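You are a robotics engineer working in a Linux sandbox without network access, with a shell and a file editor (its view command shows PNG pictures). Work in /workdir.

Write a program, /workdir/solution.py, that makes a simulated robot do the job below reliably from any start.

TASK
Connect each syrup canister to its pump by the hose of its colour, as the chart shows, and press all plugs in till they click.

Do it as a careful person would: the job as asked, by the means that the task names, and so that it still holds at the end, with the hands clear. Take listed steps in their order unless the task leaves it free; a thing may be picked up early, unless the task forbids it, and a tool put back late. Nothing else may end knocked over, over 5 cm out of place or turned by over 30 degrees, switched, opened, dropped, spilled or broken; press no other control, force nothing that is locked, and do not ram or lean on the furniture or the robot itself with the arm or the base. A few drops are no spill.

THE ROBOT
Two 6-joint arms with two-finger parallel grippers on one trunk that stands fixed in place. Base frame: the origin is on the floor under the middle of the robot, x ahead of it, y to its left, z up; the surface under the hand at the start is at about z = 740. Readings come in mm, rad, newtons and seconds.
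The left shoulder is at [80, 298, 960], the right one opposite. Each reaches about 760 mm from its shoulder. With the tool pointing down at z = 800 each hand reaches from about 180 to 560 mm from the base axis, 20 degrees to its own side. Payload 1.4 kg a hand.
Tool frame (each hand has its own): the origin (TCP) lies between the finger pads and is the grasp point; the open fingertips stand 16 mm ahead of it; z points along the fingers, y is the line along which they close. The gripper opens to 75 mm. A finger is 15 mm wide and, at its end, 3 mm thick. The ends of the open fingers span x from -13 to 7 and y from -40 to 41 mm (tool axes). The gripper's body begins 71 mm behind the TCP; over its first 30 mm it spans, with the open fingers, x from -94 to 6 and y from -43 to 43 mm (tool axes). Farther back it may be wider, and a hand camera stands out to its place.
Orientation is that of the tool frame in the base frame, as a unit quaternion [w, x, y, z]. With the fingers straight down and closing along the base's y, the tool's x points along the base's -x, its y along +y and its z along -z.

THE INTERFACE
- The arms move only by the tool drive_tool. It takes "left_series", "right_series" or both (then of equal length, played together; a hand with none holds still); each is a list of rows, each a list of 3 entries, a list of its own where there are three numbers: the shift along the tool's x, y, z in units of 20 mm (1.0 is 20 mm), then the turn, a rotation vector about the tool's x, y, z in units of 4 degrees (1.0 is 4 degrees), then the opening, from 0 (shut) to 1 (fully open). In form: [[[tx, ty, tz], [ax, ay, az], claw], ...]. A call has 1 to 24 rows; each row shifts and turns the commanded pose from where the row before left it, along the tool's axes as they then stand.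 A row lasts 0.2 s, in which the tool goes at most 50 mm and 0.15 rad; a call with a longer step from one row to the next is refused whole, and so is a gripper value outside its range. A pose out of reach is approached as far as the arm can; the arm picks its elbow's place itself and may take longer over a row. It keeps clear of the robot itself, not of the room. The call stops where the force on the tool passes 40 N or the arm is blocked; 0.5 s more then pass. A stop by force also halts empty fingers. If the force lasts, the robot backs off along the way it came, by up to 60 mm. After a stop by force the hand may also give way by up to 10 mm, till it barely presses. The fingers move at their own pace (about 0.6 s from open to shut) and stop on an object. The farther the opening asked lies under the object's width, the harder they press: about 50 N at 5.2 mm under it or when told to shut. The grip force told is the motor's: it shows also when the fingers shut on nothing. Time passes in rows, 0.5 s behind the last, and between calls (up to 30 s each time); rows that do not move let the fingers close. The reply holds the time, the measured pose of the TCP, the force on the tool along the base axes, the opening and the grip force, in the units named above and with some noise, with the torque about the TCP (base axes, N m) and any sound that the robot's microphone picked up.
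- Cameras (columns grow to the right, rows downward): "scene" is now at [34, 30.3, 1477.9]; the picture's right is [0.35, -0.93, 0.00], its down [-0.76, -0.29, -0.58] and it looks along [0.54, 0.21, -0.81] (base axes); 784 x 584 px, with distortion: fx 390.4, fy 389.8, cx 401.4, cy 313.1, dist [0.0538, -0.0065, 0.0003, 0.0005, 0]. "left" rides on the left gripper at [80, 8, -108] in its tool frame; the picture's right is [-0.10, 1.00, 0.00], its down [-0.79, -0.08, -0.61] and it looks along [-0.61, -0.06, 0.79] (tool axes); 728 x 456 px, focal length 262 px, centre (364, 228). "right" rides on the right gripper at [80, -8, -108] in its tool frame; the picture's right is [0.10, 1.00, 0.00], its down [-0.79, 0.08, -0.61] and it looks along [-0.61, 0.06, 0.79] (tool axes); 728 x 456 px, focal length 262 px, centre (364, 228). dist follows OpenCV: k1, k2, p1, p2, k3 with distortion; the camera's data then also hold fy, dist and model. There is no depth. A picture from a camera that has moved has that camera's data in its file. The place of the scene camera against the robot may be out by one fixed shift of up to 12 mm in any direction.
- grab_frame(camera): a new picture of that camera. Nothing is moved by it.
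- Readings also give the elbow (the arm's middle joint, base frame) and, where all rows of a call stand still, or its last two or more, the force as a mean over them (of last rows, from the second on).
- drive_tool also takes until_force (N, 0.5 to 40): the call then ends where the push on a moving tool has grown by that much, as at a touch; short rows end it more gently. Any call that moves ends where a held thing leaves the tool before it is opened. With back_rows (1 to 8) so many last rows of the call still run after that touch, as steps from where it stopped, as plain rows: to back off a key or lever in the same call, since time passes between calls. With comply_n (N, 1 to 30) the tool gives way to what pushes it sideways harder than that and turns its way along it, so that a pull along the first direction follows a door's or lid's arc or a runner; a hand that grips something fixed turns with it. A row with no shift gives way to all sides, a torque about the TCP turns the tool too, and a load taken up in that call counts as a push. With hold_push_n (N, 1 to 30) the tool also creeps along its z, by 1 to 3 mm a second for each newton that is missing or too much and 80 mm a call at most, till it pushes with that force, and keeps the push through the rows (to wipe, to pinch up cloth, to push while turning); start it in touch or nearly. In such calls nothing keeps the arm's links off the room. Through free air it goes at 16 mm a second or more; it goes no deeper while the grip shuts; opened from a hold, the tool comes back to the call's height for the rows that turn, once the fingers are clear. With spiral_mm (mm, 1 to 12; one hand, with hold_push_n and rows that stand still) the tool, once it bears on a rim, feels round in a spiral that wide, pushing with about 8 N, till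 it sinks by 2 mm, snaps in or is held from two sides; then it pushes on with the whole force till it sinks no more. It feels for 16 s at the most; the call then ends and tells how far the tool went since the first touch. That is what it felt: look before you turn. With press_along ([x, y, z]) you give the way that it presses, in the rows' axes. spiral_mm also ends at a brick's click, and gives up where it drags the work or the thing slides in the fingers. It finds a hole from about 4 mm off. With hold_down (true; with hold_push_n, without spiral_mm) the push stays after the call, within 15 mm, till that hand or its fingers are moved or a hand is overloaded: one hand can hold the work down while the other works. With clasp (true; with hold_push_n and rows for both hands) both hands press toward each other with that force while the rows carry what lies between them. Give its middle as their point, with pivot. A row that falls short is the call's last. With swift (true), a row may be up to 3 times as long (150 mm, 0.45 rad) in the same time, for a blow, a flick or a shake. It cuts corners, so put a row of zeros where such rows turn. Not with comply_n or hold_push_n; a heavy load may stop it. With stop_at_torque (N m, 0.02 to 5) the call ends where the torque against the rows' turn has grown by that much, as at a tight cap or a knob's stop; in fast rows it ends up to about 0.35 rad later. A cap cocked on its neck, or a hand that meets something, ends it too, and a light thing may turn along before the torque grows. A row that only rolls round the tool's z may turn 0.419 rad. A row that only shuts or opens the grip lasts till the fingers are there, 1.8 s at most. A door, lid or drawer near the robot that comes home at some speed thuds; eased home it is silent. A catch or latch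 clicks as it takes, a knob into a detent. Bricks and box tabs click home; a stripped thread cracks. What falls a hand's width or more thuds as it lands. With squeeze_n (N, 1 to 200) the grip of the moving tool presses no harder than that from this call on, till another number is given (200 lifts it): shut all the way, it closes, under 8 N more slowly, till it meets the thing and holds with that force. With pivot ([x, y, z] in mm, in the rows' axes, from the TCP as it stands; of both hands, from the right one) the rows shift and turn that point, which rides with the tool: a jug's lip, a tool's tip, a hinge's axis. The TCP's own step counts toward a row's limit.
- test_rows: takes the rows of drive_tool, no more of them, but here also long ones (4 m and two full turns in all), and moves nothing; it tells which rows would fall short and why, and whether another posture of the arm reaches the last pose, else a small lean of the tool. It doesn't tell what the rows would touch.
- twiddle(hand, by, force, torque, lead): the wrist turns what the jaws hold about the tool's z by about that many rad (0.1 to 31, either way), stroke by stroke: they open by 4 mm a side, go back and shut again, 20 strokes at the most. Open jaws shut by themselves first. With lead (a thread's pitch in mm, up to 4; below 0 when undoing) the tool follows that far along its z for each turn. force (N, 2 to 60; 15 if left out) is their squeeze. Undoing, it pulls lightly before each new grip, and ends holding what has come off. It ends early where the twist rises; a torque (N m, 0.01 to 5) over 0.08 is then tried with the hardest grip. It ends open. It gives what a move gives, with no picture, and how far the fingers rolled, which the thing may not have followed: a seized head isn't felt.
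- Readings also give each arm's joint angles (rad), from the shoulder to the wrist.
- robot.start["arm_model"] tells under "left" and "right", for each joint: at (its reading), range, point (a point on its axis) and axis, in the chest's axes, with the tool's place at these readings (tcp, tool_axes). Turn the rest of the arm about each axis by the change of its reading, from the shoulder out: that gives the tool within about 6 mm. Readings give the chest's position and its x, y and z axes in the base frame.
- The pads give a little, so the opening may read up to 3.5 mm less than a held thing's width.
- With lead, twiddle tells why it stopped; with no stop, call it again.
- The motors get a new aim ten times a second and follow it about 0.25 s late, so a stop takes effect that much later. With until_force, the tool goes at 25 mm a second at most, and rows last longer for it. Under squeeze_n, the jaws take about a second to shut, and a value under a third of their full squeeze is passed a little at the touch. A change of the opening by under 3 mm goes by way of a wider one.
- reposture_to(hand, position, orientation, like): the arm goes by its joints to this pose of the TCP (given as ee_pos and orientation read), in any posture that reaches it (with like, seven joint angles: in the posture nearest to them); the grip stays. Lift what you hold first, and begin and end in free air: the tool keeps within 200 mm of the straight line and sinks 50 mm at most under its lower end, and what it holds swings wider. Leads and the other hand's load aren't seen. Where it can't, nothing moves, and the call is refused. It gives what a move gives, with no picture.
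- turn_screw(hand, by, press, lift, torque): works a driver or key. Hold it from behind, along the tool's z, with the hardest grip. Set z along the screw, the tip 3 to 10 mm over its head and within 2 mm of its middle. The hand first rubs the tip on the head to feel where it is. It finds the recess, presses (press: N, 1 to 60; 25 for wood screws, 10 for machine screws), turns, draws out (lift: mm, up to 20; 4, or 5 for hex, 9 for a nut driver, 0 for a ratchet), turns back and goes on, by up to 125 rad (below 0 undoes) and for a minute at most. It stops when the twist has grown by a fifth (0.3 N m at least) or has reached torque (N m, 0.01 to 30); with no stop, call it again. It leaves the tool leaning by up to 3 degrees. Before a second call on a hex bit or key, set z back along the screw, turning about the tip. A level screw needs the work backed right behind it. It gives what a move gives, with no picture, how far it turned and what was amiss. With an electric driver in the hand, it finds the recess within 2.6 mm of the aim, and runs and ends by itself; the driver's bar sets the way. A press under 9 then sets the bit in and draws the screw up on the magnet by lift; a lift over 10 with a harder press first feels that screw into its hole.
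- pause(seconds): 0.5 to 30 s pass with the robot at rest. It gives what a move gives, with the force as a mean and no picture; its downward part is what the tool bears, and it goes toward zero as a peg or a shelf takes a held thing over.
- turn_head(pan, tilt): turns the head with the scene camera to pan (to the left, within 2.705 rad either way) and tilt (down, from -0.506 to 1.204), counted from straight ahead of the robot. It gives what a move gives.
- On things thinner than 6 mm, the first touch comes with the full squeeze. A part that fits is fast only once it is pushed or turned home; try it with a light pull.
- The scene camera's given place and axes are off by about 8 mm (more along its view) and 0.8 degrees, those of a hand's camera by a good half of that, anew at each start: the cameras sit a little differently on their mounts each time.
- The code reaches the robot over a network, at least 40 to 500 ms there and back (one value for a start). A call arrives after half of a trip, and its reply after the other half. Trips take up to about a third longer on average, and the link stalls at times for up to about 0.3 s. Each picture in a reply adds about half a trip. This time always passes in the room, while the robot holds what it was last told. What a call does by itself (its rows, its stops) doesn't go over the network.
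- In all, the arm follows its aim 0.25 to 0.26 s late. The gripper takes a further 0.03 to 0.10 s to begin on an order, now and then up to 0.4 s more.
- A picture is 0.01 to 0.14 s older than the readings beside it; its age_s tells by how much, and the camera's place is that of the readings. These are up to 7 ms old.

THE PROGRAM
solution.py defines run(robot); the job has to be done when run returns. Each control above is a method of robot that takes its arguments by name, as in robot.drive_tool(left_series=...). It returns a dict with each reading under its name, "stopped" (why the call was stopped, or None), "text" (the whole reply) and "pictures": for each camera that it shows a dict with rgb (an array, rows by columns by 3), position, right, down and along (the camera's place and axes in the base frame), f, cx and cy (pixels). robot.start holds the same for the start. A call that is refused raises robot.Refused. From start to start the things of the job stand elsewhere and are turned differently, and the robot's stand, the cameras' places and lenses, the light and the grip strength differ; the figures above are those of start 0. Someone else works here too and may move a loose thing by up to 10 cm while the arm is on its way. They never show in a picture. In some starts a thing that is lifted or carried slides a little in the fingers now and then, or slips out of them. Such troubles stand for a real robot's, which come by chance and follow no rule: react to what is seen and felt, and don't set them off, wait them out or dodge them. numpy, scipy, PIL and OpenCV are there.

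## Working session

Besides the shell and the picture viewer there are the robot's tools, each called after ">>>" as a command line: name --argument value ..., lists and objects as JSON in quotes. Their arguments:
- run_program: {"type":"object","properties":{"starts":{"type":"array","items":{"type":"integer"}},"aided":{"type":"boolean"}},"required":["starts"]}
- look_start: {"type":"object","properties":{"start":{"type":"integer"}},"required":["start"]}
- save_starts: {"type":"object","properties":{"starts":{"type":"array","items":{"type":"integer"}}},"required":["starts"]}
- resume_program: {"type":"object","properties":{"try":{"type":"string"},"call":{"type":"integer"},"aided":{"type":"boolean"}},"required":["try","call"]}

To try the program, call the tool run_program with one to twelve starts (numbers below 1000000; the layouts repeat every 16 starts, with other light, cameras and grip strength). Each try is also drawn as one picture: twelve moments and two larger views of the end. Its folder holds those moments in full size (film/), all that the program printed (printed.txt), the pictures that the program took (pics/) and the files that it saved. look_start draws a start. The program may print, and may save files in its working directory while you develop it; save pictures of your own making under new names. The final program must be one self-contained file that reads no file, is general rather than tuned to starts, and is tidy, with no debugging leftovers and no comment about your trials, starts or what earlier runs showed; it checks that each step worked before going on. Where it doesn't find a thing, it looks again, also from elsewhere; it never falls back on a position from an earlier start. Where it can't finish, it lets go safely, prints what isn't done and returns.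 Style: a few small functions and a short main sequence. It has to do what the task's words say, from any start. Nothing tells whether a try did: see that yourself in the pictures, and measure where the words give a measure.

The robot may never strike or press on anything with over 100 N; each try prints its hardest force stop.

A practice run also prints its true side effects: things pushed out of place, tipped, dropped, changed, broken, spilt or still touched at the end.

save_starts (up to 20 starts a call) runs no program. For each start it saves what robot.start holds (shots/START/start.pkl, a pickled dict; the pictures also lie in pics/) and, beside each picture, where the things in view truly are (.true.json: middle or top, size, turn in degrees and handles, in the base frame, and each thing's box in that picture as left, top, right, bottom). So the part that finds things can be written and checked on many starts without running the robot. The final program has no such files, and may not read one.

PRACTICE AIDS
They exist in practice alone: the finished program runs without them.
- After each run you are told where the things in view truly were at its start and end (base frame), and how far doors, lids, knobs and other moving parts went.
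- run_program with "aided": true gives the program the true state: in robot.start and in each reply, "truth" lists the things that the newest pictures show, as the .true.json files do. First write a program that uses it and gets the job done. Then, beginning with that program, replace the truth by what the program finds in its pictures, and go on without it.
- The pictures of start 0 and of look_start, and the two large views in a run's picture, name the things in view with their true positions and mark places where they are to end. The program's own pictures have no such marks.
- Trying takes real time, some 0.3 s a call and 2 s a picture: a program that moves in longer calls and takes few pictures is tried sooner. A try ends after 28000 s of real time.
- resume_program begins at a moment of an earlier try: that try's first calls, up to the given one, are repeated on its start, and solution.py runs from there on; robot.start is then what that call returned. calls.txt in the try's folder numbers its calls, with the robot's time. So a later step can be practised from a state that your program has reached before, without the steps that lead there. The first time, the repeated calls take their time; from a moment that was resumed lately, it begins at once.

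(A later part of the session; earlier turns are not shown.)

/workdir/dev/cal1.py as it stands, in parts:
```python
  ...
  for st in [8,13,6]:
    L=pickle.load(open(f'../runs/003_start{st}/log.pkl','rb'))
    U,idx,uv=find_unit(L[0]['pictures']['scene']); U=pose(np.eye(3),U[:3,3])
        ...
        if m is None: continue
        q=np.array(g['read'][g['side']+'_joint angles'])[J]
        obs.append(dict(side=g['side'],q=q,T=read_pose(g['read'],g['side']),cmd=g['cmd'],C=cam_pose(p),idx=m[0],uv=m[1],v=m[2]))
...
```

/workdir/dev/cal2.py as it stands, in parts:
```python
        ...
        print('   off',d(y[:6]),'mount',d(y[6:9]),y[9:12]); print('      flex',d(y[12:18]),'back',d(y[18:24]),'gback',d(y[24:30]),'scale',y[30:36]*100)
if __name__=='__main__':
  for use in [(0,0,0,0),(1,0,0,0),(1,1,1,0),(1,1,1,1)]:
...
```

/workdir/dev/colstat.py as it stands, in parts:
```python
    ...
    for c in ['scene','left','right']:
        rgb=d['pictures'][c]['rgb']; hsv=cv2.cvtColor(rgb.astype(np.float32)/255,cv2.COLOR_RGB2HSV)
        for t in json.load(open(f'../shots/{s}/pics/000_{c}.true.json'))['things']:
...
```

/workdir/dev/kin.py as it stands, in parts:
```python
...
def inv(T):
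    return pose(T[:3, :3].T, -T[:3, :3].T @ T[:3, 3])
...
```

View /tmp/m.png

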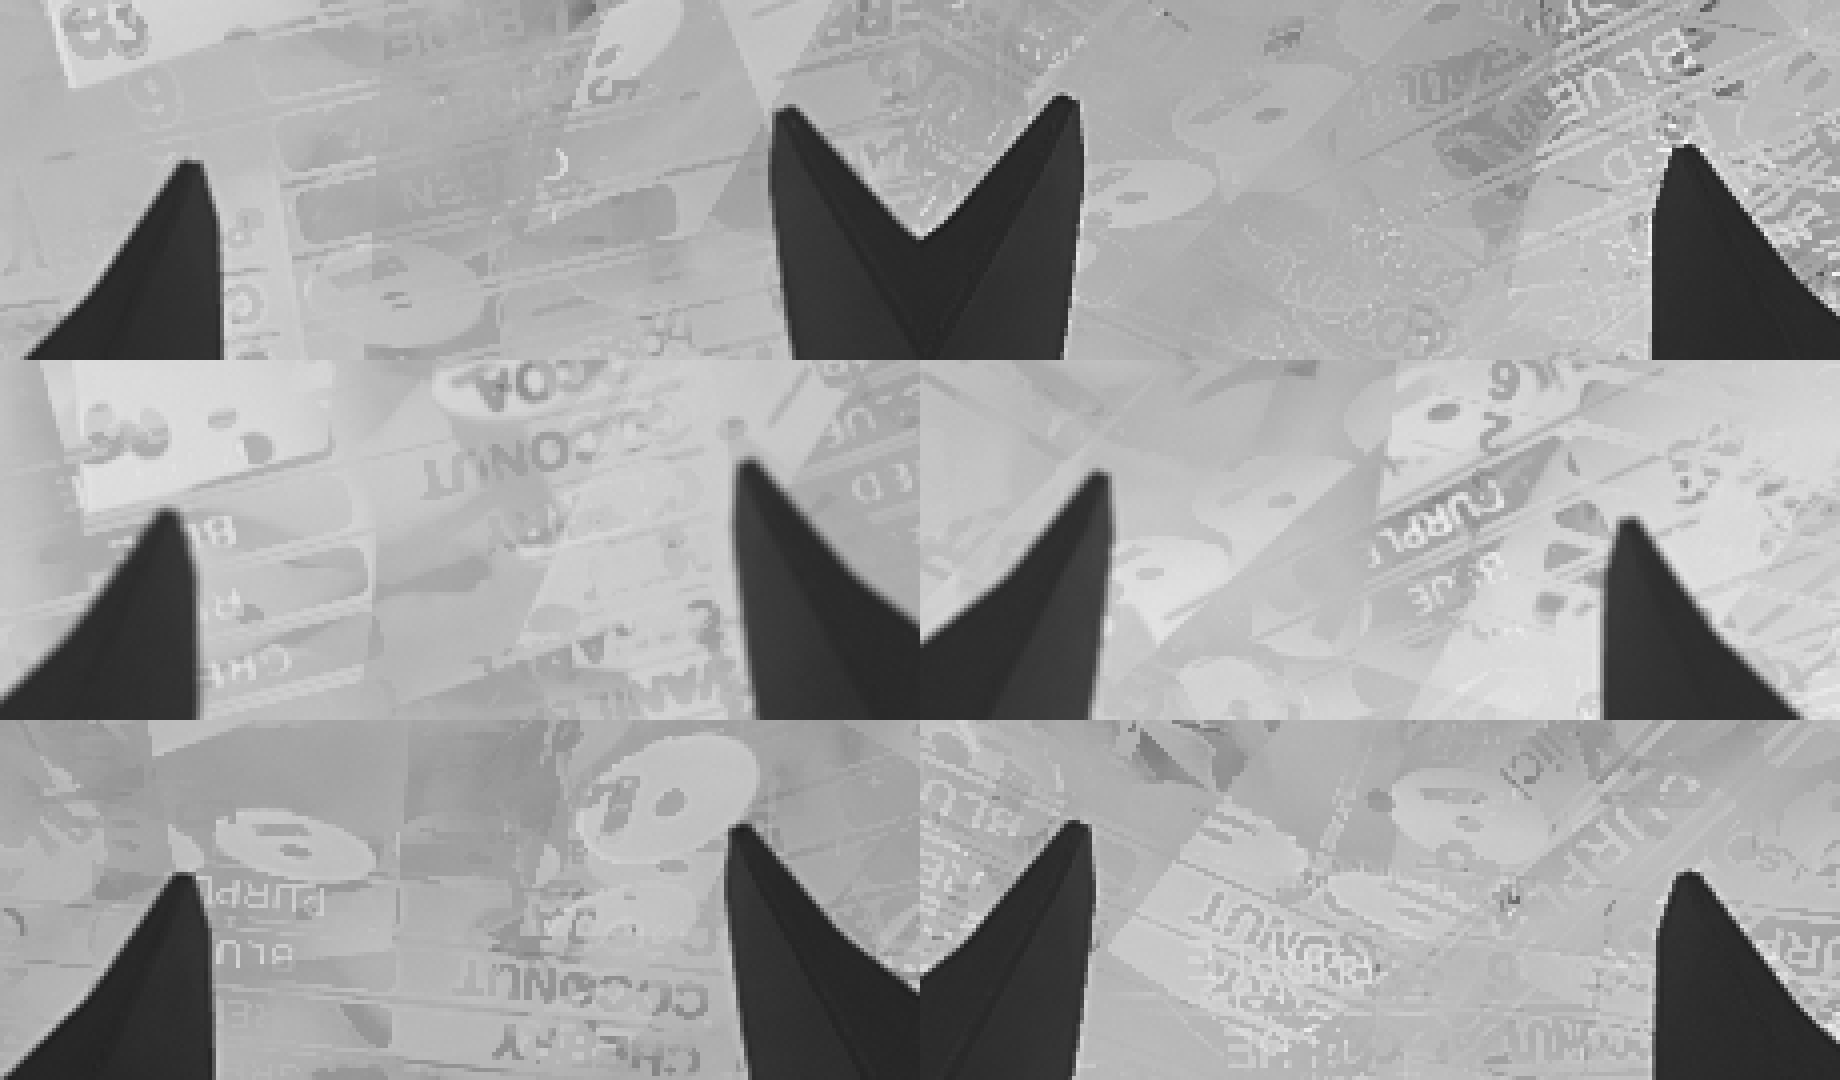

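```bash
cd /workdir/dev; cat > s1_geometry.py <<'E'
"""Connects six syrup canisters to their pumps with the coloured hoses that the chart names.

Lengths are in mm and angles in rad. Poses are 4 x 4 matrices in the base frame.
"""
import itertools
from collections import namedtuple

import cv2
import numpy as np
from scipy.optimize import least_squares, linear_sum_assignment
from scipy.spatial.transform import Rotation

SIDES = ("left", "right")
UP = np.array([0.0, 0.0, 1.0])

# The doser, in its own frame: the origin lies on its top amid the pump sockets, x away from the robot.
ROW = 56.0 * (2.5 - np.arange(6))
MARKS = np.array([[x, y, z] for x, z in ((0, 0), (90.5, 64.4), (-50, -30)) for y in ROW])
MARK_NORMALS = np.array([UP] * 12 + [[-1, 0, 0]] * 6)
DOSER_HEIGHT = 60.0
NOMINAL_TABLE = 740.0

# A plug, along its axis from its middle.
PLUG_BACK, GRIP_BACK, GRIP_FRONT, PIN_TIP = -20.5, -14.5, 7.5, 20.5
GRIP_RADIUS, PIN_RADIUS, HOSE_RADIUS = 6.7, 3.0, 2.5


class Trouble(Exception):
    """A step did not work."""


# ---------------------------------------------------------------- geometry

def unit(v):
    return np.asarray(v, float) / np.linalg.norm(v)


def turn(vector):
    return cv2.Rodrigues(np.asarray(vector, float))[0]


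def turn_vector(R):
    return Rotation.from_matrix(R).as_rotvec()


def heading(angle):
    return np.array([np.cos(angle), np.sin(angle), 0.0])


def pose(R, p):
    T = np.eye(4)
    T[:3, :3], T[:3, 3] = R, p
    return T


def pose_from_axes(axes, p):
    return pose(Rotation.from_matrix(np.column_stack(axes)).as_matrix(), p)


def frame(z, x, p):
    """The pose at p with its z axis along z and its x axis as near to x as can be."""
    z = unit(z)
    x = unit(x - z * np.dot(x, z))
    return pose(np.column_stack([x, np.cross(z, x), z]), p)


def shifted(T, by):
    return pose(T[:3, :3], T[:3, 3] + by)


def invert(T):
    return pose(T[:3, :3].T, -T[:3, :3].T @ T[:3, 3])


def apply(T, points):
    return np.asarray(points, float) @ T[:3, :3].T + T[:3, 3]


def gap(A, B):
    """The distance and the angle between two poses."""
    cosine = (np.trace(A[:3, :3].T @ B[:3, :3]) - 1) / 2
    return np.linalg.norm(A[:3, 3] - B[:3, 3]), np.arccos(np.clip(cosine, -1, 1))


class Linkage:
    """The kinematics of one arm."""

    def __init__(self, start, side):
        model, joints = start["arm_model"][side], [0, 1, 3, 4, 5, 6]
        chest = np.array(start["chest position"])
        self.q0 = np.array(model["at"])[joints]
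        self.low, self.high = np.array(model["range"])[joints].T
        self.points = np.array(model["point"])[joints] + chest
        self.axes = np.array([unit(a) for a in np.array(model["axis"])[joints]])
        self.tool0 = pose_from_axes(model["tool_axes"], model["tcp"] + chest)
        T, P, A = self.chain(np.array([0, 0, 1, 1, 1, 0]) * np.pi / 2)
        self.sign = A[0, 2].round()
        self.base = np.array([P[0, 0], P[0, 1], P[1, 2]])
        self.shoulder, self.upper = P[1, 0] - P[0, 0], P[2, 2] - P[1, 2]
        self.fore, self.link = (P[3] - P[2])[[0, 2]], P[3, 2] - P[4, 2]
        self.wrist = apply(invert(T), [P[5, 0], P[5, 1], P[4, 2]])

    def chain(self, q):
        """The tool's pose, a point on each joint's axis, and these axes."""
        R, p, points, axes = np.eye(3), np.zeros(3), [], []
        for point, axis, angle in zip(self.points, self.axes, q - self.q0):
            points.append(R @ point + p)
            axes.append(R @ axis)
            R = R @ turn(axis * angle)
            p = points[-1] - R @ point
        return pose(R, p) @ self.tool0, np.array(points), np.array(axes)

    def tool(self, q):
        return self.chain(q)[0]

    def jacobian(self, q, point):
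        """How a point in the tool's frame moves with each joint."""
        T, P, A = self.chain(q)
        return np.cross(A, apply(T, point) - P).T

    def solve(self, T):
        """The joint angles of a tool pose, elbow up, or None if it is too far."""
        W = apply(T, self.wrist) - self.base
        azimuth = np.arctan2(W[1], W[0])
        R = turn(-azimuth * UP) @ T[:3, :3]
        lean, pitch = np.arcsin(np.clip(R[1, 2], -1, 1)), np.arctan2(-R[0, 2], -R[2, 2])
        x = (turn([0, pitch, 0]) @ turn([lean, 0, 0])).T @ R[:, 0]
        out = np.hypot(W[0], W[1]) - self.shoulder + self.link * np.sin(pitch)
        rise, fore = W[2] + self.link * np.cos(pitch), np.hypot(*self.fore)
        cosine = (out ** 2 + rise ** 2 - self.upper ** 2 - fore ** 2) / (2 * self.upper * fore)
        if abs(cosine) > 1:
            return None
        bend = np.arccos(cosine)
        q2 = np.arctan2(out, rise) - np.arctan2(fore * np.sin(bend), self.upper + fore * np.cos(bend))
        q3 = bend + np.arctan2(self.fore[1], self.fore[0])
        return np.array([self.sign * azimuth, q2, q3, pitch + np.pi - q2 - q3,
                         np.pi / 2 - self.sign * lean, -self.sign * np.arctan2(-x[1], -x[0])])

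    def margin(self, q):
        """How far the joints stay from their limits and from a straight elbow."""
        return -1.0 if q is None else min((q - self.low).min(), (self.high - q).min(), q[2] - 0.5)

    def weight(self, q):
        """A rough figure for the torque of the arm's weight on each joint, in N m."""
        T, P, A = self.chain(q)
        wrist = apply(T, self.wrist)
        centres = np.array([(P[1] + P[2]) / 2, (P[2] + P[3]) / 2, (P[3] + wrist) / 2, wrist, apply(T, [-38, 0, -90])])
        carried = np.triu(np.ones((6, 6)))[:, 1:] * [1.2, 0.9, 0.45, 0.4, 0.8]
        moment = carried @ centres - carried.sum(1)[:, None] * P
        return (np.cross(moment, -0.00981 * UP) * A).sum(1)
E
cat > s2_calibration.py <<'E'
from s1_geometry import *

# ---------------------------------------------------------------- cameras and their calibration

class Shot:
    """A picture without distortion. Its camera truly stands at T, and is read to stand at read."""

    def __init__(self, camera, picture, play=0.0):
        self.camera, self.play = camera, play
        self.rgb, self.f = np.ascontiguousarray(picture["rgb"]), picture["f"]
        self.centre = np.array([picture["cx"], picture["cy"]])
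        if "dist" in picture:
            K = np.array([[self.f, 0, self.centre[0]], [0, self.f, self.centre[1]], [0, 0, 1]])
            lens = K * [1, picture["fy"] / self.f, 1]
            self.rgb = cv2.undistort(self.rgb, lens, np.array(picture["dist"], float), None, K)
        self.read = pose_from_axes([picture[k] for k in ("right", "down", "along")], picture["position"])
        self.T = self.read
        self.marks, self.pixels = [], np.zeros((0, 2))
        self.colours = None

    def project(self, points, T=None):
        Q = apply(invert(self.T if T is None else T), points)
        return Q[..., :2] / np.maximum(Q[..., 2:], 1) * self.f + self.centre

    def rays(self, pixels):
        """The lines of sight, scaled to a depth of 1 mm."""
        flat = (np.asarray(pixels) - self.centre) / self.f
        return flat @ self.T[:3, :2].T + self.T[:3, 2]

    def depth_at(self, pixels, z):
        """The depth at which the lines of sight come down to the height z."""
        return (self.T[2, 3] - z) / np.maximum(-self.rays(pixels)[..., 2], 1e-6)

    def on_plane(self, pixels, z):
        return self.T[:3, 3] + self.rays(pixels) * self.depth_at(pixels, z)[..., None]

    def inside(self, pixels, border=4):
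        return np.all((pixels > border) & (pixels < np.array(self.rgb.shape[1::-1]) - border), axis=-1)

    def sensitivity(self, points, T):
        """How the pixels of points change as the camera at T shifts and turns about the base axes."""
        arms = points - T[:3, 3]
        Q = arms @ T[:3, :3]
        rows = (T[:3, :2].T - (Q[:, :2] / Q[:, 2:])[:, :, None] * T[:3, 2]) * (self.f / Q[:, 2])[:, None, None]
        return np.concatenate([-rows, np.cross(rows, arms[:, None])], axis=2)


def nudged(T, twist):
    return pose(turn(twist[3:]) @ T[:3, :3], T[:3, 3] + twist[:3])


def dark_spots(rgb):
    """The middles of small dark patches on a light ground."""
    grey = cv2.GaussianBlur(rgb.astype(np.float32).mean(2), (0, 0), 0.6)
    ground = cv2.morphologyEx(grey, cv2.MORPH_CLOSE, cv2.getStructuringElement(cv2.MORPH_ELLIPSE, (27, 27)))
    dark = 1 - grey / np.maximum(ground, 1)
    count, labels, stats, _ = cv2.connectedComponentsWithStats(((dark > 0.35) & (ground > 70)).astype(np.uint8))
    spots = [[-1e4, -1e4]]
    for i, (x, y, w, h, area) in enumerate(stats):
        if 3 <= area <= 600 and area >= 0.5 * w * h and max(w, h) <= 34 and min(x, y) >= 3:
            window = np.s_[y - 2:y + h + 2, x - 2:x + w + 2]
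            patch = cv2.dilate((labels[window] == i).astype(np.uint8), np.ones((3, 3)))
            m = cv2.moments(np.clip(dark[window] - 0.15, 0, 1) * patch)
            spots.append([x - 2 + m["m10"] / m["m00"], y - 2 + m["m01"] / m["m00"]])
    return np.array(spots)


def distances(a, b):
    return np.linalg.norm(a[:, None] - b[None], axis=-1)


def find_doser(shot):
    """The doser's rough pose from its two rows of sockets in a scene picture, or None."""
    spots = dark_spots(shot.rgb)
    places = shot.on_plane(spots, NOMINAL_TABLE + DOSER_HEIGHT)
    best, found = 6.5, None
    for a, b in zip(*np.nonzero(abs(distances(places, places) - 56) < 4)):
        along = places[a] - places[b]
        R = turn(np.arctan2(-along[0], along[1]) * UP)
        for mark in MARKS[:5] if along[1] > 40 else []:
            T = pose(R, places[a] - R @ mark)
            score = np.exp(-(distances(shot.project(apply(T, MARKS[:12])), spots).min(1) / 3) ** 2).sum()
            if score > best:
                best, found = score, T
    return found


def fingertip_pixels(shots, expected):
    """Where the tips of the open fingers show; they are dark in all pictures of their hand."""
    brightest = np.sort([s.rgb.mean(2) for s in shots], axis=0)[-2].astype(np.float32)
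    tips = []
    for u, v in expected.astype(int):
        window = cv2.resize(brightest[v - 30:v + 30, u - 30:u + 30], None, fx=4, fy=4)
        dark = window < (np.percentile(window, 5) + np.percentile(window, 80)) / 2
        _, labels, stats, _ = cv2.connectedComponentsWithStats(dark.astype(np.uint8))
        rows, columns = np.nonzero(labels == 1 + stats[1:, 4].argmax())
        top = rows < rows.min() + 10
        tips.append(np.array([columns[top].mean() - 1.5, rows[top].mean() - 1.5]) / 4 + [u - 30, v - 30])
    return np.array(tips)


class Calibration:
    """Fits the doser's pose, the errors of the joints and those of the camera mounts to all pictures."""

    MOUNT = {"scene": slice(4, 10), "left": slice(10, 16), "right": slice(28, 34)}
    OFFSET = {"left": slice(16, 22), "right": slice(34, 40)}
    SAG = {"left": slice(22, 28), "right": slice(40, 46)}
    SHAKE = np.diag([0.3] * 3 + [0.001] * 3) ** 2
    PIXEL = 0.2
    FINGERTIPS = np.array([[5.0, -39.0, 15.0], [5.0, 39.0, 15.0]])

    def __init__(self, start):
        self.linkage = {s: Linkage(start, s) for s in SIDES}
        self.mount = {s: invert(self.linkage[s].tool0) @ Shot(s, start["pictures"][s]).read for s in SIDES}
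        arm = np.r_[np.zeros(12), np.radians([0, 0.04, 0.14, 0.25, 0.5, 0])]
        arm_spread = np.r_[3, 3, 7, [0.008] * 3, [0.03] * 6, np.radians([0.01, 0.04, 0.08, 0.2, 0.4, 0.3])]
        self.prior = np.r_[np.zeros(10), arm, arm]
        self.spread = np.r_[25, 25, 3, 0.05, 10, 10, 15, [0.014] * 3, arm_spread, arm_spread]
        self.x, self.covariance = self.prior.copy(), np.diag(self.spread ** 2)
        self.shots, self.fingertips = [], {}

    def begin(self, doser):
        self.x[:4] = self.prior[:4] = np.r_[doser[:3, 3], turn_vector(doser[:3, :3])[2]]

    @property
    def doser(self):
        return pose(turn(self.x[3] * UP), self.x[:3])

    @property
    def table(self):
        return self.x[2] - DOSER_HEIGHT

    def joint_error(self, side, q, play):
        """What the joints truly have more than they read."""
        weight = self.linkage[side].weight(q)
        slack = np.radians([0, 0, 0, 0.09, 0.13, 0]) * np.tanh(weight / 0.1) + np.r_[play, np.zeros(5)]
        return self.x[self.OFFSET[side]] + self.x[self.SAG[side]] * weight + slack

    def mounted(self, camera, T):
        error = self.x[self.MOUNT[camera]]
        return T @ pose(turn(error[3:]), error[:3])

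    def camera(self, name, read, play=0.0):
        """A camera's true pose, and how it moves against the doser with each fitted figure."""
        G = np.zeros((6, len(self.x)))
        if name == "scene":
            T = self.mounted(name, read)
        else:
            linkage = self.linkage[name]
            q = linkage.solve(read @ invert(self.mount[name]))
            tool, P, A = linkage.chain(q + self.joint_error(name, q, play))
            T = self.mounted(name, tool @ self.mount[name])
            G[:, self.OFFSET[name]] = np.vstack([np.cross(A, T[:3, 3] - P).T, A.T])
            G[:, self.SAG[name]] = G[:, self.OFFSET[name]] * linkage.weight(q)
        G[:, self.MOUNT[name]] = np.kron(np.eye(2), T[:3, :3])
        G[:3, :3], G[:, 3] = -np.eye(3), -np.r_[np.cross(UP, T[:3, 3] - self.x[:3]), UP]
        return T, G

    def facing(self, shot, T):
        """The marks that a camera at T faces."""
        sight = T[:3, 3] - apply(self.doser, MARKS)
        length = np.linalg.norm(sight, axis=1)
        upright = (sight * (MARK_NORMALS @ self.doser[:3, :3].T)).sum(1) > 0.17 * length
        return np.nonzero(upright & (sight @ T[:3, 2] < -0.45 * length) & shot.inside(shot.project(T[:3, 3] - sight, T)))[0]

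    def match(self, shot):
        """Tells which dark spot is which mark: each likely pair of pairs votes with all that it explains."""
        T, G = self.camera(shot.camera, shot.read, shot.play)
        marks, spots = self.facing(shot, T), dark_spots(shot.rgb)
        points = apply(self.doser, MARKS[marks])
        J, C = shot.sensitivity(points, T), G @ self.covariance @ G.T + 4 * self.SHAKE
        miss = spots[None] - shot.project(points, T)[:, None]
        reach = np.linalg.inv(J @ C @ J.transpose(0, 2, 1) + 0.3 * np.eye(2))
        pairs = np.argwhere(np.einsum("msi,mij,msj->ms", miss, reach, miss) < 14)
        best = 1.5
        for (a, b), (c, d) in itertools.islice(itertools.combinations(pairs, 2), 4000):
            mine, theirs = np.array([a, c]), np.array([b, d])
            for tolerance in (6, 3, 1.5) if a != c and b != d else ():
                H = J[mine].reshape(-1, 6)
                twist = C @ H.T @ np.linalg.solve(H @ C @ H.T + 0.1 * np.eye(len(H)), miss[mine, theirs].ravel())
                left = np.linalg.norm(miss - (J @ twist)[:, None], axis=2)
                mine = np.nonzero(left.min(1) < tolerance)[0]
                theirs, score = left.argmin(1)[mine], len(mine) - twist @ np.linalg.solve(C, twist) / 8
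                if score <= best - 2 or len(mine) < 2:
                    break
                if tolerance < 2 and score > best:
                    best, shot.marks, shot.pixels = score, marks[mine], spots[theirs]

    def misfit(self, shot, T):
        """The whitening covariance, the sensitivity and the residuals of a picture's marks."""
        points = apply(self.doser, MARKS[shot.marks])
        J, e = shot.sensitivity(points, T).reshape(-1, 6), (shot.pixels - shot.project(points, T)).ravel()
        noise = np.full(len(e), self.PIXEL ** 2)
        loose = J @ (self.SHAKE + self.looseness(shot)) @ J.T
        rest = noise * np.linalg.solve(loose + np.diag(noise), e)
        noise = noise * (1 + (rest / self.PIXEL) ** 2 / 3)
        return J @ self.SHAKE @ J.T + np.diag(noise), J, e

    @staticmethod
    def looseness(shot):
        return np.diag([10] * 3 + [0.05] * 3) ** 2

    def refit(self, rounds=3):
        for _ in range(rounds):
            H = np.diag(self.spread ** -2)
            g = H @ (self.prior - self.x)
            for shot in self.shots:
                T, G = self.camera(shot.camera, shot.read, shot.play)
                S, J, e = self.misfit(shot, T)
                W = np.linalg.solve(S, J @ G).T
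                H, g = H + W @ J @ G, g + W @ e
            for side, (shot, pixels) in self.fingertips.items():
                T, part = self.mounted(side, self.mount[side]), self.MOUNT[side]
                J = shot.sensitivity(self.FINGERTIPS, T).reshape(-1, 6) @ np.kron(np.eye(2), T[:3, :3]) / 0.5
                H[part, part] += J.T @ J
                g[part] += J.T @ (pixels - shot.project(self.FINGERTIPS, T)).ravel() / 0.5
            self.covariance = np.linalg.inv(H)
            self.x += self.covariance @ g

    def place(self, shot):
        """Sets a picture's true pose and gives the shift that its own marks add to the model."""
        T, _ = self.camera(shot.camera, shot.read, shot.play)
        shot.T = T
        if len(shot.marks):
            S, J, e = self.misfit(shot, T)
            shot.T = nudged(T, self.SHAKE @ J.T @ np.linalg.solve(S, e))
        shot.correction = shot.T @ invert(T)

    def learn(self, shot, least=3):
        self.match(shot)
        if len(shot.marks) >= least:
            self.shots.append(shot)
            self.refit(2)
        self.place(shot)
        return len(shot.marks) >= least

    def learn_fingertips(self, side, shots):
        expected = shots[0].project(self.FINGERTIPS, self.mount[side])
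        self.fingertips[side] = shots[0], fingertip_pixels(shots, expected)
        self.refit()
E
cat > t_cal.py <<'E'
from s2_calibration import *
import pickle,time,sys
np.set_printoptions(precision=2,suppress=True,linewidth=200)
def load(st,n=99,tips=True,verbose=False):
    L=pickle.load(open(f'../runs/003_start{st}/log.pkl','rb')); start=L[-1]
    c=Calibration(start); sc=Shot('scene',L[0]['pictures']['scene']); c.begin(find_doser(sc)); c.learn(sc)
    allshots=[sc]
    for side in SIDES:
        shots=[]; prev=None
        for g in [g for g in L[1:-1] if g['side']==side]:
            q1=g['read'][side+'_joint angles'][0]; play=0 if prev is None else -np.radians(.1)*np.sign(q1-prev); prev=q1
            s=Shot(side,g['pictures'][side],play); shots.append(s)
            t=time.time()
            if len(shots)<=n: ok=c.learn(s)
            else: c.match(s)
            if verbose: print(side,s.marks,round(time.time()-t,2))
            if len(shots)==min(n,7) and tips: c.learn_fingertips(side,shots)
        allshots+=shots
    c.refit()
    for s in allshots: c.place(s)
    return c,allshots
def report(c,shots):
    e=[];e2=[]
    for s in shots:
        if len(s.marks)<3: continue
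        T,_=c.camera(s.camera,s.read,s.play); P=apply(c.doser,MARKS[s.marks])
        e+=list(np.linalg.norm(s.pixels-s.project(P,T),axis=1)); e2+=list(np.linalg.norm(s.pixels-s.project(P),axis=1))
    print('marks',len(e),'model px 50/90',np.percentile(e,[50,90]),'placed',np.percentile(e2,[50,90]),'doser',c.x[:3],np.degrees(c.x[3]).round(2),'scene',c.x[4:7],np.degrees(c.x[7:10]))
    for s in SIDES:
        m=c.x[c.MOUNT[s]]; print('  ',s,m[:3],np.degrees(m[3:]),'off',np.degrees(c.x[c.OFFSET[s]]),'sag',np.degrees(c.x[c.SAG[s]]),end=' ')
        if s in c.fingertips: sh,px=c.fingertips[s]; print('tips',(px-sh.project(c.FINGERTIPS,c.mounted(s,c.mount[s]))).ravel(),end='')
        print()
if __name__=='__main__':
    for st in [8,13,6]:
        for tips in (False,True):
            c,shots=load(st,tips=tips,verbose=st==8 and tips); report(c,shots)
E
python3 t_cal.py
```

```text
marks 437 model px 50/90 [0.57 1.79] placed [0.15 0.92] doser [409.04 -32.43 796.98] 0.56 scene [31.69  2.45 -0.29] [0.05 0.78 0.32]
   left [-3.85 -0.52  6.11] [ 0.04 -0.03  0.11] off [-0.15 -0.27 -0.39 -1.24  1.4   1.2 ] sag [0.   0.04 0.15 0.09 0.3  0.07] 
   right [ 0.11  0.3  11.09] [-0.06  0.08  0.06] off [ 1.13  0.31 -0.5  -1.83  1.44  0.09] sag [ 0.    0.02  0.06  0.18 -0.14  0.09] 
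left [ 3  4  7  8  9 10 16] 0.32
left [ 0  1  2  3  4  6  7  8  9 12 13 14 15 16] 0.09
left [ 3  4  6  7  8  9 10] 0.06
left [ 0  1  2  3  4  6  7  8  9 10] 0.07
left [ 1  2  3  4  6  7  9 10 16] 0.08
left [ 2  3  4  8  9 10] 0.07
left [ 0  1  6  7  8 12 13] 0.08
left [ 0  1  2  3  4  6  7  8  9 10 12 13 14 15] 0.09
left [ 0  1  2  3  4  6  8  9 10] 0.09
left [ 0  1  2  3  4  6  7  8  9 10] 0.09
left [ 3  4  7  8  9 10] 0.09
left [ 0  1  2  3  4  6  7  8  9 10] 0.1
left [0 1 6 7 8 9] 0.09
left [ 1  2  3  4  6  7 10 14 15 16] 0.11
left [ 0  1  2  3  4  7  8 12 13] 0.1
left [ 1  2  3  4  6  7  8  9 10 14 15 16] 0.12
left [ 0  1  2  6  7  8  9 10] 0.11
left [ 0  1  2  3  4  6  7  9 10 12 13 14 15] 0.13
left [ 2  3  4  6  7  8  9 10] 0.11
left [1 2 3 4 6 7 8 9] 0.12
left [ 0  1  2  4  6  7  8  9 10] 0.11
left [ 0  1  2  6  7  8  9 10] 0.12
left [ 0  1  2  6  7  8  9 12 13 14] 0.12
left [ 0  1  2  3  6  7  8  9 10] 0.13
right [0 1 6 7 8 9] 0.32
right [ 0  1  2  3  4  6  7  9 10 13 14 15 16] 0.11
right [ 1  2  3  4  6  7  8  9 10] 0.09
right [ 0  1  2  3  4  6  7  8  9 10] 0.08
right [ 0  1  2  3  4  6  7  8 10 15 16] 0.1
right [ 0  1  6 12 13] 0.08
right [1 2 3 4 6 7 8 9] 0.1
right [ 0  1  2  3  4  6  7  9 10] 0.14
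right [ 4  6  7  8  9 10] 0.13
right [ 0  1  2  3  4  7  8  9 10 16] 0.11
right [ 2  3  4  6  7  8  9 10] 0.14
right [0 1 2 6 7 8 9] 0.15
right [0 1 6 7 8 9] 0.11
right [0 1 2 6 7 8] 0.09
right [ 1  2  3  4  6  7  8 10 15] 0.13
right [ 0  1  2  4  6  9 10 13 14 15 16] 0.16
right [1 2 3 6 7 8 9] 0.14
right [ 0  1  2  3  4  6  7  8  9 10] 0.18
right [0 1 2 3 4 6 7 8 9] 0.16
right [2 3 4 7 8 9] 0.16
right [ 0  1  2  6  7  8  9 10] 0.17
right [ 0  1  2  3  4  6  7  8  9 12 13 14 15] 0.19
right [0 1 2 3 6 7 8 9] 0.17
right [ 3  4  7  8  9 10] 0.16
marks 437 model px 50/90 [0.58 1.82] placed [0.15 0.91] doser [409.03 -32.54 797.31] 0.56 scene [31.76  2.37 -0.58] [0.05 0.78 0.32]
   left [-4.1   0.13  5.84] [0.07 0.02 0.06] off [-0.16 -0.24 -0.44 -1.27  1.38  1.11] sag [0.   0.04 0.17 0.03 0.18 0.05] tips [-0.69 -0.28  1.18 -1.2 ]
   right [ 0.62  0.21 11.2 ] [-0.07 -0.07  0.26] off [ 1.12  0.25 -0.51 -1.76  1.44 -0.17] sag [ 0.    0.03  0.05  0.2  -0.11  0.09] tips [-0.49  0.18  0.41  0.09]
marks 488 model px 50/90 [0.6  1.77] placed [0.19 1.19] doser [399.49  28.59 800.14] 1.75 scene [-4.9   3.97 -3.07] [ 0.08 -0.88 -1.06]
   left [-0.97  1.66  2.37] [-0.05  0.25 -0.04] off [-1.74  0.1  -0.83  2.55  1.03  3.33] sag [ 0.    0.03  0.18  0.15  0.43 -0.06] 
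   right [  1.64   3.35 -13.15] [ 0.44  0.18 -0.11] off [ 1.79 -0.03 -0.86 -0.93  0.3  -1.53] sag [0.   0.04 0.08 0.13 0.03 0.11] 
marks 488 model px 50/90 [0.61 1.77] placed [0.19 1.21] doser [399.72  28.91 799.16] 1.79 scene [-5.01  4.13 -2.1 ] [ 0.07 -0.9  -1.09]
   left [-0.34  1.43  2.61] [-0.05  0.09  0.18] off [-1.79  0.1  -0.74  2.41  1.03  3.61] sag [ 0.    0.03  0.19  0.16  0.52 -0.06] tips [-0.87 -0.22  0.4  -0.22]
   right [  1.43   2.52 -12.56] [ 0.41  0.24 -0.18] off [ 1.81  0.05 -0.91 -0.96  0.3  -1.46] sag [0.   0.04 0.08 0.21 0.15 0.1 ] tips [-0.44  0.78  0.63  0.67]
marks 491 model px 50/90 [0.61 1.41] placed [0.15 0.74] doser [398.77 -92.64 797.36] -2.15 scene [-0.83  5.56 23.31] [-0.63  1.32  1.51]
   left [-0.95  1.68 -3.43] [0.13 0.13 0.32] off [ 2.21 -0.13 -0.9  -2.26 -0.02 -1.71] sag [ 0.    0.04  0.16  0.13  0.1  -0.11] 
   right [-0.43 -1.02  9.47] [-0.18 -0.03  0.01] off [-1.89  0.63 -0.24  2.58  0.85  0.09] sag [ 0.    0.01  0.11  0.22 -0.05  0.08] 
marks 491 model px 50/90 [0.61 1.45] placed [0.15 0.75] doser [398.65 -92.81 797.88] -2.17 scene [-0.76  5.45 22.81] [-0.62  1.32  1.53]
   left [-2.03  1.63 -3.24] [ 0.13  0.39 -0.02] off [ 2.22 -0.18 -0.97 -2.15 -0.02 -2.16] sag [ 0.    0.05  0.15  0.15  0.13 -0.12] tips [ 0.04  0.61  1.1  -0.38]
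   right [-0.46 -0.28  8.99] [-0.17 -0.02  0.  ] off [-1.92  0.58 -0.15  2.53  0.84  0.09] sag [ 0.    0.01  0.11  0.15 -0.17  0.05] tips [-0.87 -1.15  1.42 -1.24]
```

```bash
cd /workdir/dev; python3 - <<'E'
from t_cal import *
ims=[]
for st in [8,13,6]:
    L=pickle.load(open(f'../runs/003_start{st}/log.pkl','rb'))
    sc=Shot('scene',L[0]['pictures']['scene']); U=find_doser(sc); print(U[:3,3])
    c=sc.project(U[:3,3]).astype(int); im=cv2.resize(sc.rgb[c[1]-70:c[1]+40,c[0]-110:c[0]+110,::-1],None,fx=4,fy=4,interpolation=cv2.INTER_CUBIC)
    for s in dark_spots(sc.rgb): cv2.circle(im,tuple(((s-c+[110,70]+.5)*4).astype(int)),9,(0,0,255),1)
    for s in sc.project(apply(U,MARKS)): cv2.circle(im,tuple(((s-c+[110,70]+.5)*4).astype(int)),2,(0,255,0),-1)
    ims.append(im)
cv2.imwrite('/tmp/m.png',np.vstack(ims))
E
```

```text
[406.09  10.21 800.  ]
[404.1   11.72 800.  ]
[417.59 -79.51 800.  ]
```

View /tmp/m.png

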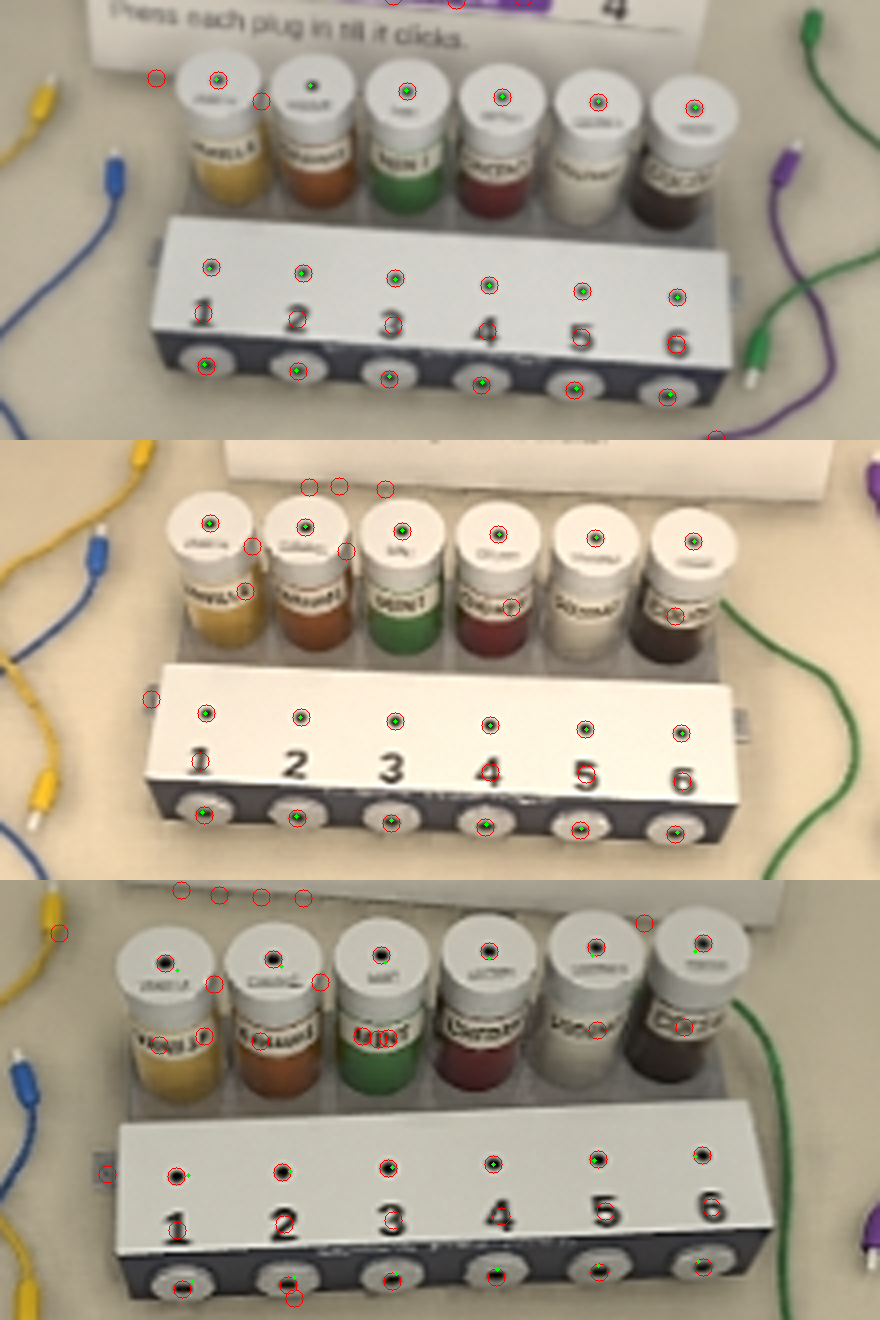

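```bash
cd /workdir/dev; python3 - <<'E'
import re
t=open('s2_calibration.py').read()
a=t.index('    def facing(self'); b=t.index('    def refit(self')
new='''    def facing(self, T):
        """The marks that a camera at T faces."""
        sight = T[:3, 3] - apply(self.doser, MARKS)
        length = np.linalg.norm(sight, axis=1)
        steep = (sight * (MARK_NORMALS @ self.doser[:3, :3].T)).sum(1) > 0.17 * length
        return np.nonzero(steep & (sight @ T[:3, 2] < -0.45 * length))[0]

    def match(self, shot):
        """Tells which dark spot is which mark: each likely pair is grown by the next likeliest, and the best set wins."""
        T, G = self.camera(shot.camera, shot.read, shot.play)
        marks, spots = self.facing(T), dark_spots(shot.rgb)
        points, prior = apply(self.doser, MARKS[marks]), G @ self.covariance @ G.T + 4 * self.SHAKE

        def surprise(twist, C):
            J = shot.sensitivity(points, nudged(T, twist))
            miss = spots[None] - shot.project(points, nudged(T, twist))[:, None]
            S = J @ C @ J.transpose(0, 2, 1) + 0.25 * np.eye(2)
            return np.einsum("msi,mij,msj->ms", miss, np.linalg.inv(S), miss), np.log(np.linalg.det(S))[:, None], J, miss

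        def grow(pair):
            mine, theirs, twist, score = [], [], np.zeros(6), 0.0
            far, loose, J, miss = first
            while not mine or (far[pair] + loose[pair[0], 0] < 12 and pair[0] not in mine and pair[1] not in theirs):
                score += 12 - far[pair] - loose[pair[0], 0]
                mine, theirs = mine + [pair[0]], theirs + [pair[1]]
                H = J[mine].reshape(-1, 6)
                C = np.linalg.inv(np.linalg.inv(prior) + H.T @ H / 0.25)
                twist = C @ H.T @ (miss[mine, theirs].ravel() + H @ twist) / 0.25
                far, loose, J, miss = surprise(twist, C)
                far[mine], far[:, theirs] = np.inf, np.inf
                pair = np.unravel_index((far + loose).argmin(), far.shape)
            return score, mine, theirs

        if len(marks):
            first = surprise(np.zeros(6), prior)
            seeds = sorted(map(tuple, np.argwhere(first[0] < 16)), key=lambda pair: first[0][pair])[:80]
            _, mine, theirs = max(map(grow, seeds), default=(0, [], []))
            shot.marks, shot.pixels = marks[mine], spots[theirs]

    def misfit(self, shot, T):
        """The covariance, the sensitivity and the residuals of a picture's marks; stray marks weigh less."""
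        points = apply(self.doser, MARKS[shot.marks])
        J, e = shot.sensitivity(points, T).reshape(-1, 6), (shot.pixels - shot.project(points, T)).ravel()
        stray = e - J @ np.linalg.solve(J.T @ J + np.diag([1e-3] * 3 + [20] * 3), J.T @ e)
        return J @ self.SHAKE @ J.T + np.diag(self.PIXEL ** 2 + stray ** 2), J, e

'''
t=t[:a]+new+t[b:]
t=t.replace('''    def learn(self, shot, least=3):
        self.match(shot)
        if len(shot.marks) >= least:
            self.shots.append(shot)
            self.refit(2)
        self.place(shot)
        return len(shot.marks) >= least
''','''    def learn(self, shot):
        """Adds a picture. A camera's first one must show both ends of the row, so that no socket is mistaken."""
        self.match(shot)
        known = any(s.camera == shot.camera for s in self.shots)
        good = len(shot.marks) >= 3 if known else len(shot.marks) >= 8 and {0, 5} <= {m % 6 for m in shot.marks}
        if good:
            self.shots.append(shot)
            self.refit(2)
        else:
            shot.marks = []
        self.place(shot)
        return good
''')
open('s2_calibration.py','w').write(t)
E
cat > t_cal2.py <<'E'
from t_cal import *
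import s1_geometry
D=[load(st,verbose=st==8) for st in [8,13,6]]
for c,s in D: report(c,s)
# free fit of the mark positions with free cameras
from scipy.optimize import least_squares
obs=[(c,s) for c,ss in D for s in ss if len(s.marks)>=7 and s.camera!='scene']
def marks(p): return np.array([[x,p[4]*(2.5-i)+dy,z] for x,z,dy in ((0,0,0),(p[0],p[1],p[5]),(p[2],p[3],p[6])) for i in range(6)])
def res(p):
    M=marks(np.r_[p[:4],56,p[4:]]); r=[]
    for c,s in obs:
        P=apply(c.doser,M[s.marks]); T=s.T
        for i in range(2):
            J=s.sensitivity(P,T).reshape(-1,6); e=(s.pixels-s.project(P,T)).ravel(); T=nudged(T,np.linalg.lstsq(J,e,rcond=None)[0])
        r.append((s.pixels-s.project(P,T)).ravel())
    return np.concatenate(r)
s=least_squares(res,[90.5,64.4,-50,-30,0,0],loss='soft_l1',f_scale=.1); print(s.x,np.percentile(abs(s.fun),[50,90,99]))
E
python3 t_cal2.py
```

```text
left [] 0.14
left [ 7  8  9 10  4  5  3  2  1  6 13 15 14 16 17] 0.21
left [ 5  4 11 10  9  8  7  6] 0.08
left [ 5  4  3  2  1  0 11 10  9  8  7  6] 0.09
left [10 11  5  4  3  2  8  7  6 17] 0.07
left [11  5 10  4  3  9] 0.06
left [13 12  6  7  8  9  0  1  2] 0.12
left [ 5 10 11  9  8  3  4  2  7  1  6  0] 0.12
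left [ 5 11 10  4  9  3  2  7  1  6] 0.12
left [ 7  8  9 10 11  4  3  2  5  1  0  6] 0.15
left [ 8  9 10 11  5  4] 0.1
left [ 5  4 11 10  3  9  2  8  1  7] 0.07
left [ 9  8  7  1  0  2 10] 0.06
left [ 7  8 11  5  4  3  2 16 15 17] 0.09
left [14 13  6  8  9  0  1  2  3  4  5 12] 0.13
left [ 4  5 11 10  9  3  8  2  7  6 15 16 17] 0.17
left [ 3  9 10  8 11  2  7  1  6  0] 0.14
left [11  8  7  2  1  3  0  6  4  5 10 15 14 13 12 16] 0.21
left [ 8  9 10 11  5  4  3  7] 0.12
left [ 2  3  4  5 10  9  8  7] 0.13
left [ 5  3  2  1  0  9 10 11  8  7] 0.14
left [11 10  8  7  6  9  1  0  2  3] 0.1
left [ 3  1  0  2  7  8  9 10  6 14 15 13 12] 0.15
left [ 0  7  1  8  2  9  3 10 11  4] 0.15
right [] 0.12
right [] 0.15
right [ 2  3  4  5 10  9 11  8  7  6] 0.18
right [11 10  9  8  7  6  0  1  2  3  4  5] 0.15
right [ 6  7  8  9 11  4  5  3  2  1 16 17] 0.17
right [ 0  1  2  7 12 13 14] 0.1
right [ 2  9  8  3 10  4  5  7  6] 0.11
right [ 5  3  4  2  1  8  7  6  0 10 11] 0.14
right [ 7  8  9 10 11  6  5] 0.16
right [ 5  2  1  0  3  4  9  8 10 11] 0.18
right [ 6  7  8  9 10 11  3  4  5] 0.17
right [ 6  7  0  1  8  2  9  3 10] 0.17
right [ 1  0  6  7  8  9  2 10] 0.15
right [7 0 1 2 8 3 9] 0.12
right [ 5  4 11  3  9  2  8  7  6 16] 0.17
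right [10 11  5  2  1  7  6  0  3 17 16] 0.22
right [ 4  2  3  7  6  8  9 10] 0.19
right [ 3 10  9 11  5  4  8  2  7  6  1] 0.13
right [ 6  0  1  2  7  8  3  9  4  5 10] 0.15
right [ 3  4  9 10  5  8] 0.17
right [11 10  9  8  7  2  3  1] 0.19
right [10  9  8  7  6  2  3  4  1  5  0 15 16 14 13 12 17] 0.29
right [ 4  2  3  1  8  7  9  6 10] 0.21
right [11 10  9  5  4  8] 0.18
marks 462 model px 50/90 [0.58 1.69] placed [0.12 0.8 ] doser [408.85  23.53 796.94] 0.54 scene [-5.7  -0.64  0.78] [ 0.12 -0.56  0.19]
   left [-4.13  0.03  5.76] [0.04 0.04 0.04] off [-0.16 -0.26 -0.46 -1.38  1.41  1.05] sag [0.   0.04 0.18 0.01 0.14 0.07] tips [-0.7  -0.34  1.25 -1.31]
   right [ 0.68  0.24 11.14] [-0.04 -0.1   0.26] off [ 1.11  0.3  -0.35 -1.85  1.44 -0.16] sag [ 0.    0.03  0.03  0.21 -0.23  0.09] tips [-0.52  0.12  0.44  0.04]
marks 448 model px 50/90 [0.63 1.54] placed [0.14 0.91] doser [400.28  29.22 798.79] 1.74 scene [-5.66  2.91 -1.87] [ 0.   -0.87 -1.04]
   left [-0.42  1.34  2.64] [-0.05  0.13  0.14] off [-1.83  0.03 -0.78  2.25  1.07  3.47] sag [ 0.    0.04  0.22  0.19  0.7  -0.06] tips [-0.79 -0.34  0.45 -0.44]
   right [  1.46   2.44 -12.63] [ 0.41  0.22 -0.15] off [ 1.82  0.13 -0.67 -1.12  0.35 -1.44] sag [0.   0.04 0.04 0.22 0.08 0.09] tips [-0.49  0.59  0.63  0.56]
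marks 465 model px 50/90 [0.63 1.44] placed [0.12 0.52] doser [398.97 -92.76 797.92] -2.21 scene [ 1.82  6.24 22.36] [-0.55  1.12  1.54]
   left [-2.01  1.56 -3.53] [ 0.1   0.38 -0.02] off [ 2.23 -0.09 -0.96 -2.16  0.03 -2.18] sag [ 0.    0.04  0.14  0.17  0.03 -0.05] tips [-0.1   0.63  1.22 -0.38]
   right [-0.45 -0.14  8.92] [-0.14 -0.03  0.01] off [-1.93  0.65 -0.2   2.51  0.84  0.12] sag [ 0.    0.    0.11  0.13 -0.2   0.05] tips [-0.93 -1.05  1.44 -1.11]
[ 89.12  66.09 -49.04 -35.     0.03   0.01] [0.03 0.08 0.2 ]
```

```bash
cd /workdir/dev; sed -i 's/((0, 0), (90.5, 64.4), (-50, -30))/((0, 0), (89, 66), (-49, -35))/' s1_geometry.py; cat > t_cal3.py <<'E'
from t_cal import *
for st in [8,13,6]:
    for tips in (False,True):
        c,s=load(st,tips=tips); report(c,s)
E
python3 t_cal3.py
```

```text
marks 490 model px 50/90 [0.98 2.36] placed [0.15 0.34] doser [412.55  24.04 802.73] 0.58 scene [-8.58  0.63 -2.59] [ 0.63 -0.36  0.16]
   left [-4.31 -0.84  6.24] [-0.02  0.04  0.21] off [-0.15 -1.18 -1.07 -1.19  1.82  0.97] sag [ 0.    0.06  0.25  0.05  0.22 -0.08] 
   right [ 0.41  0.49 11.03] [-0.    0.07  0.02] off [ 1.24 -0.33 -0.1  -1.99  1.89 -0.05] sag [ 0.    0.02 -0.02  0.11 -1.    0.18] 
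marks 490 model px 50/90 [0.99 2.39] placed [0.15 0.34] doser [412.53  23.94 803.17] 0.58 scene [-8.51  0.52 -2.98] [ 0.63 -0.36  0.16]
   left [-4.29 -0.13  5.88] [0.   0.03 0.23] off [-0.16 -1.15 -1.1  -1.23  1.81  0.99] sag [ 0.    0.06  0.26 -0.01  0.08 -0.1 ] tips [-0.91 -0.66  0.93 -1.13]
   right [ 0.61  0.38 11.12] [-0.01 -0.    0.11] off [ 1.23 -0.38 -0.13 -1.9   1.89 -0.17] sag [ 0.    0.03 -0.03  0.14 -0.98  0.17] tips [-0.32  0.46  0.72 -0.05]
marks 483 model px 50/90 [1.09 2.44] placed [0.17 0.33] doser [404.12  29.6  805.33] 1.74 scene [-7.98  5.5  -5.56] [ 0.66 -0.71 -1.05]
   left [-1.49  0.81  2.96] [-0.14  0.37  0.1 ] off [-1.84 -0.93 -1.59  2.51  1.46  3.07] sag [ 0.    0.07  0.29  0.25  0.74 -0.19] 
   right [  1.82   3.05 -13.02] [ 0.44  0.17 -0.14] off [ 1.92 -0.46 -0.16 -1.22  0.8  -1.63] sag [ 0.    0.03 -0.07  0.19 -0.79  0.18] 
marks 483 model px 50/90 [1.11 2.5 ] placed [0.17 0.34] doser [404.24  29.77 804.96] 1.77 scene [-8.02  5.54 -5.18] [ 0.65 -0.71 -1.07]
   left [-0.71  1.04  2.81] [-0.13  0.17  0.36] off [-1.86 -0.9  -1.53  2.4   1.46  3.39] sag [ 0.    0.07  0.3   0.21  0.69 -0.2 ] tips [-0.97 -0.72  0.09 -0.29]
   right [  1.46   2.5  -12.64] [ 0.43  0.27 -0.25] off [ 1.93 -0.44 -0.19 -1.2   0.8  -1.5 ] sag [ 0.    0.03 -0.07  0.25 -0.7   0.17] tips [-0.36  0.73  0.79  0.45]
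marks 453 model px 50/90 [1.14 2.69] placed [0.16 0.35] doser [402.86 -92.33 804.32] -2.18 scene [ 1.66  8.8  18.43] [0.11 1.07 1.55]
   left [-1.56  2.04 -3.86] [0.15 0.07 0.34] off [ 2.21 -0.95 -0.74 -2.34  0.51 -2.06] sag [ 0.    0.06  0.11  0.19 -0.6  -0.29] 
   right [-0.22 -0.76  9.26] [-0.15 -0.06 -0.02] off [-1.75  0.17 -0.51  2.71  1.29  0.09] sag [ 0.   -0.03  0.09  0.23 -0.28  0.17] 
marks 453 model px 50/90 [1.12 2.66] placed [0.16 0.35] doser [402.86 -92.41 804.57] -2.2 scene [ 1.67  8.7  18.22] [0.11 1.07 1.57]
   left [-1.61  1.76 -3.6 ] [0.15 0.08 0.32] off [ 2.21 -0.98 -0.8  -2.25  0.5  -2.09] sag [ 0.    0.06  0.1   0.24 -0.54 -0.29] tips [-0.77  0.29  0.72  0.2 ]
   right [-0.4  -0.07  8.81] [-0.14 -0.02 -0.06] off [-1.78  0.19 -0.46  2.63  1.28  0.13] sag [ 0.   -0.03  0.1   0.16 -0.42  0.15] tips [-0.89 -0.86  1.63 -1.12]
```

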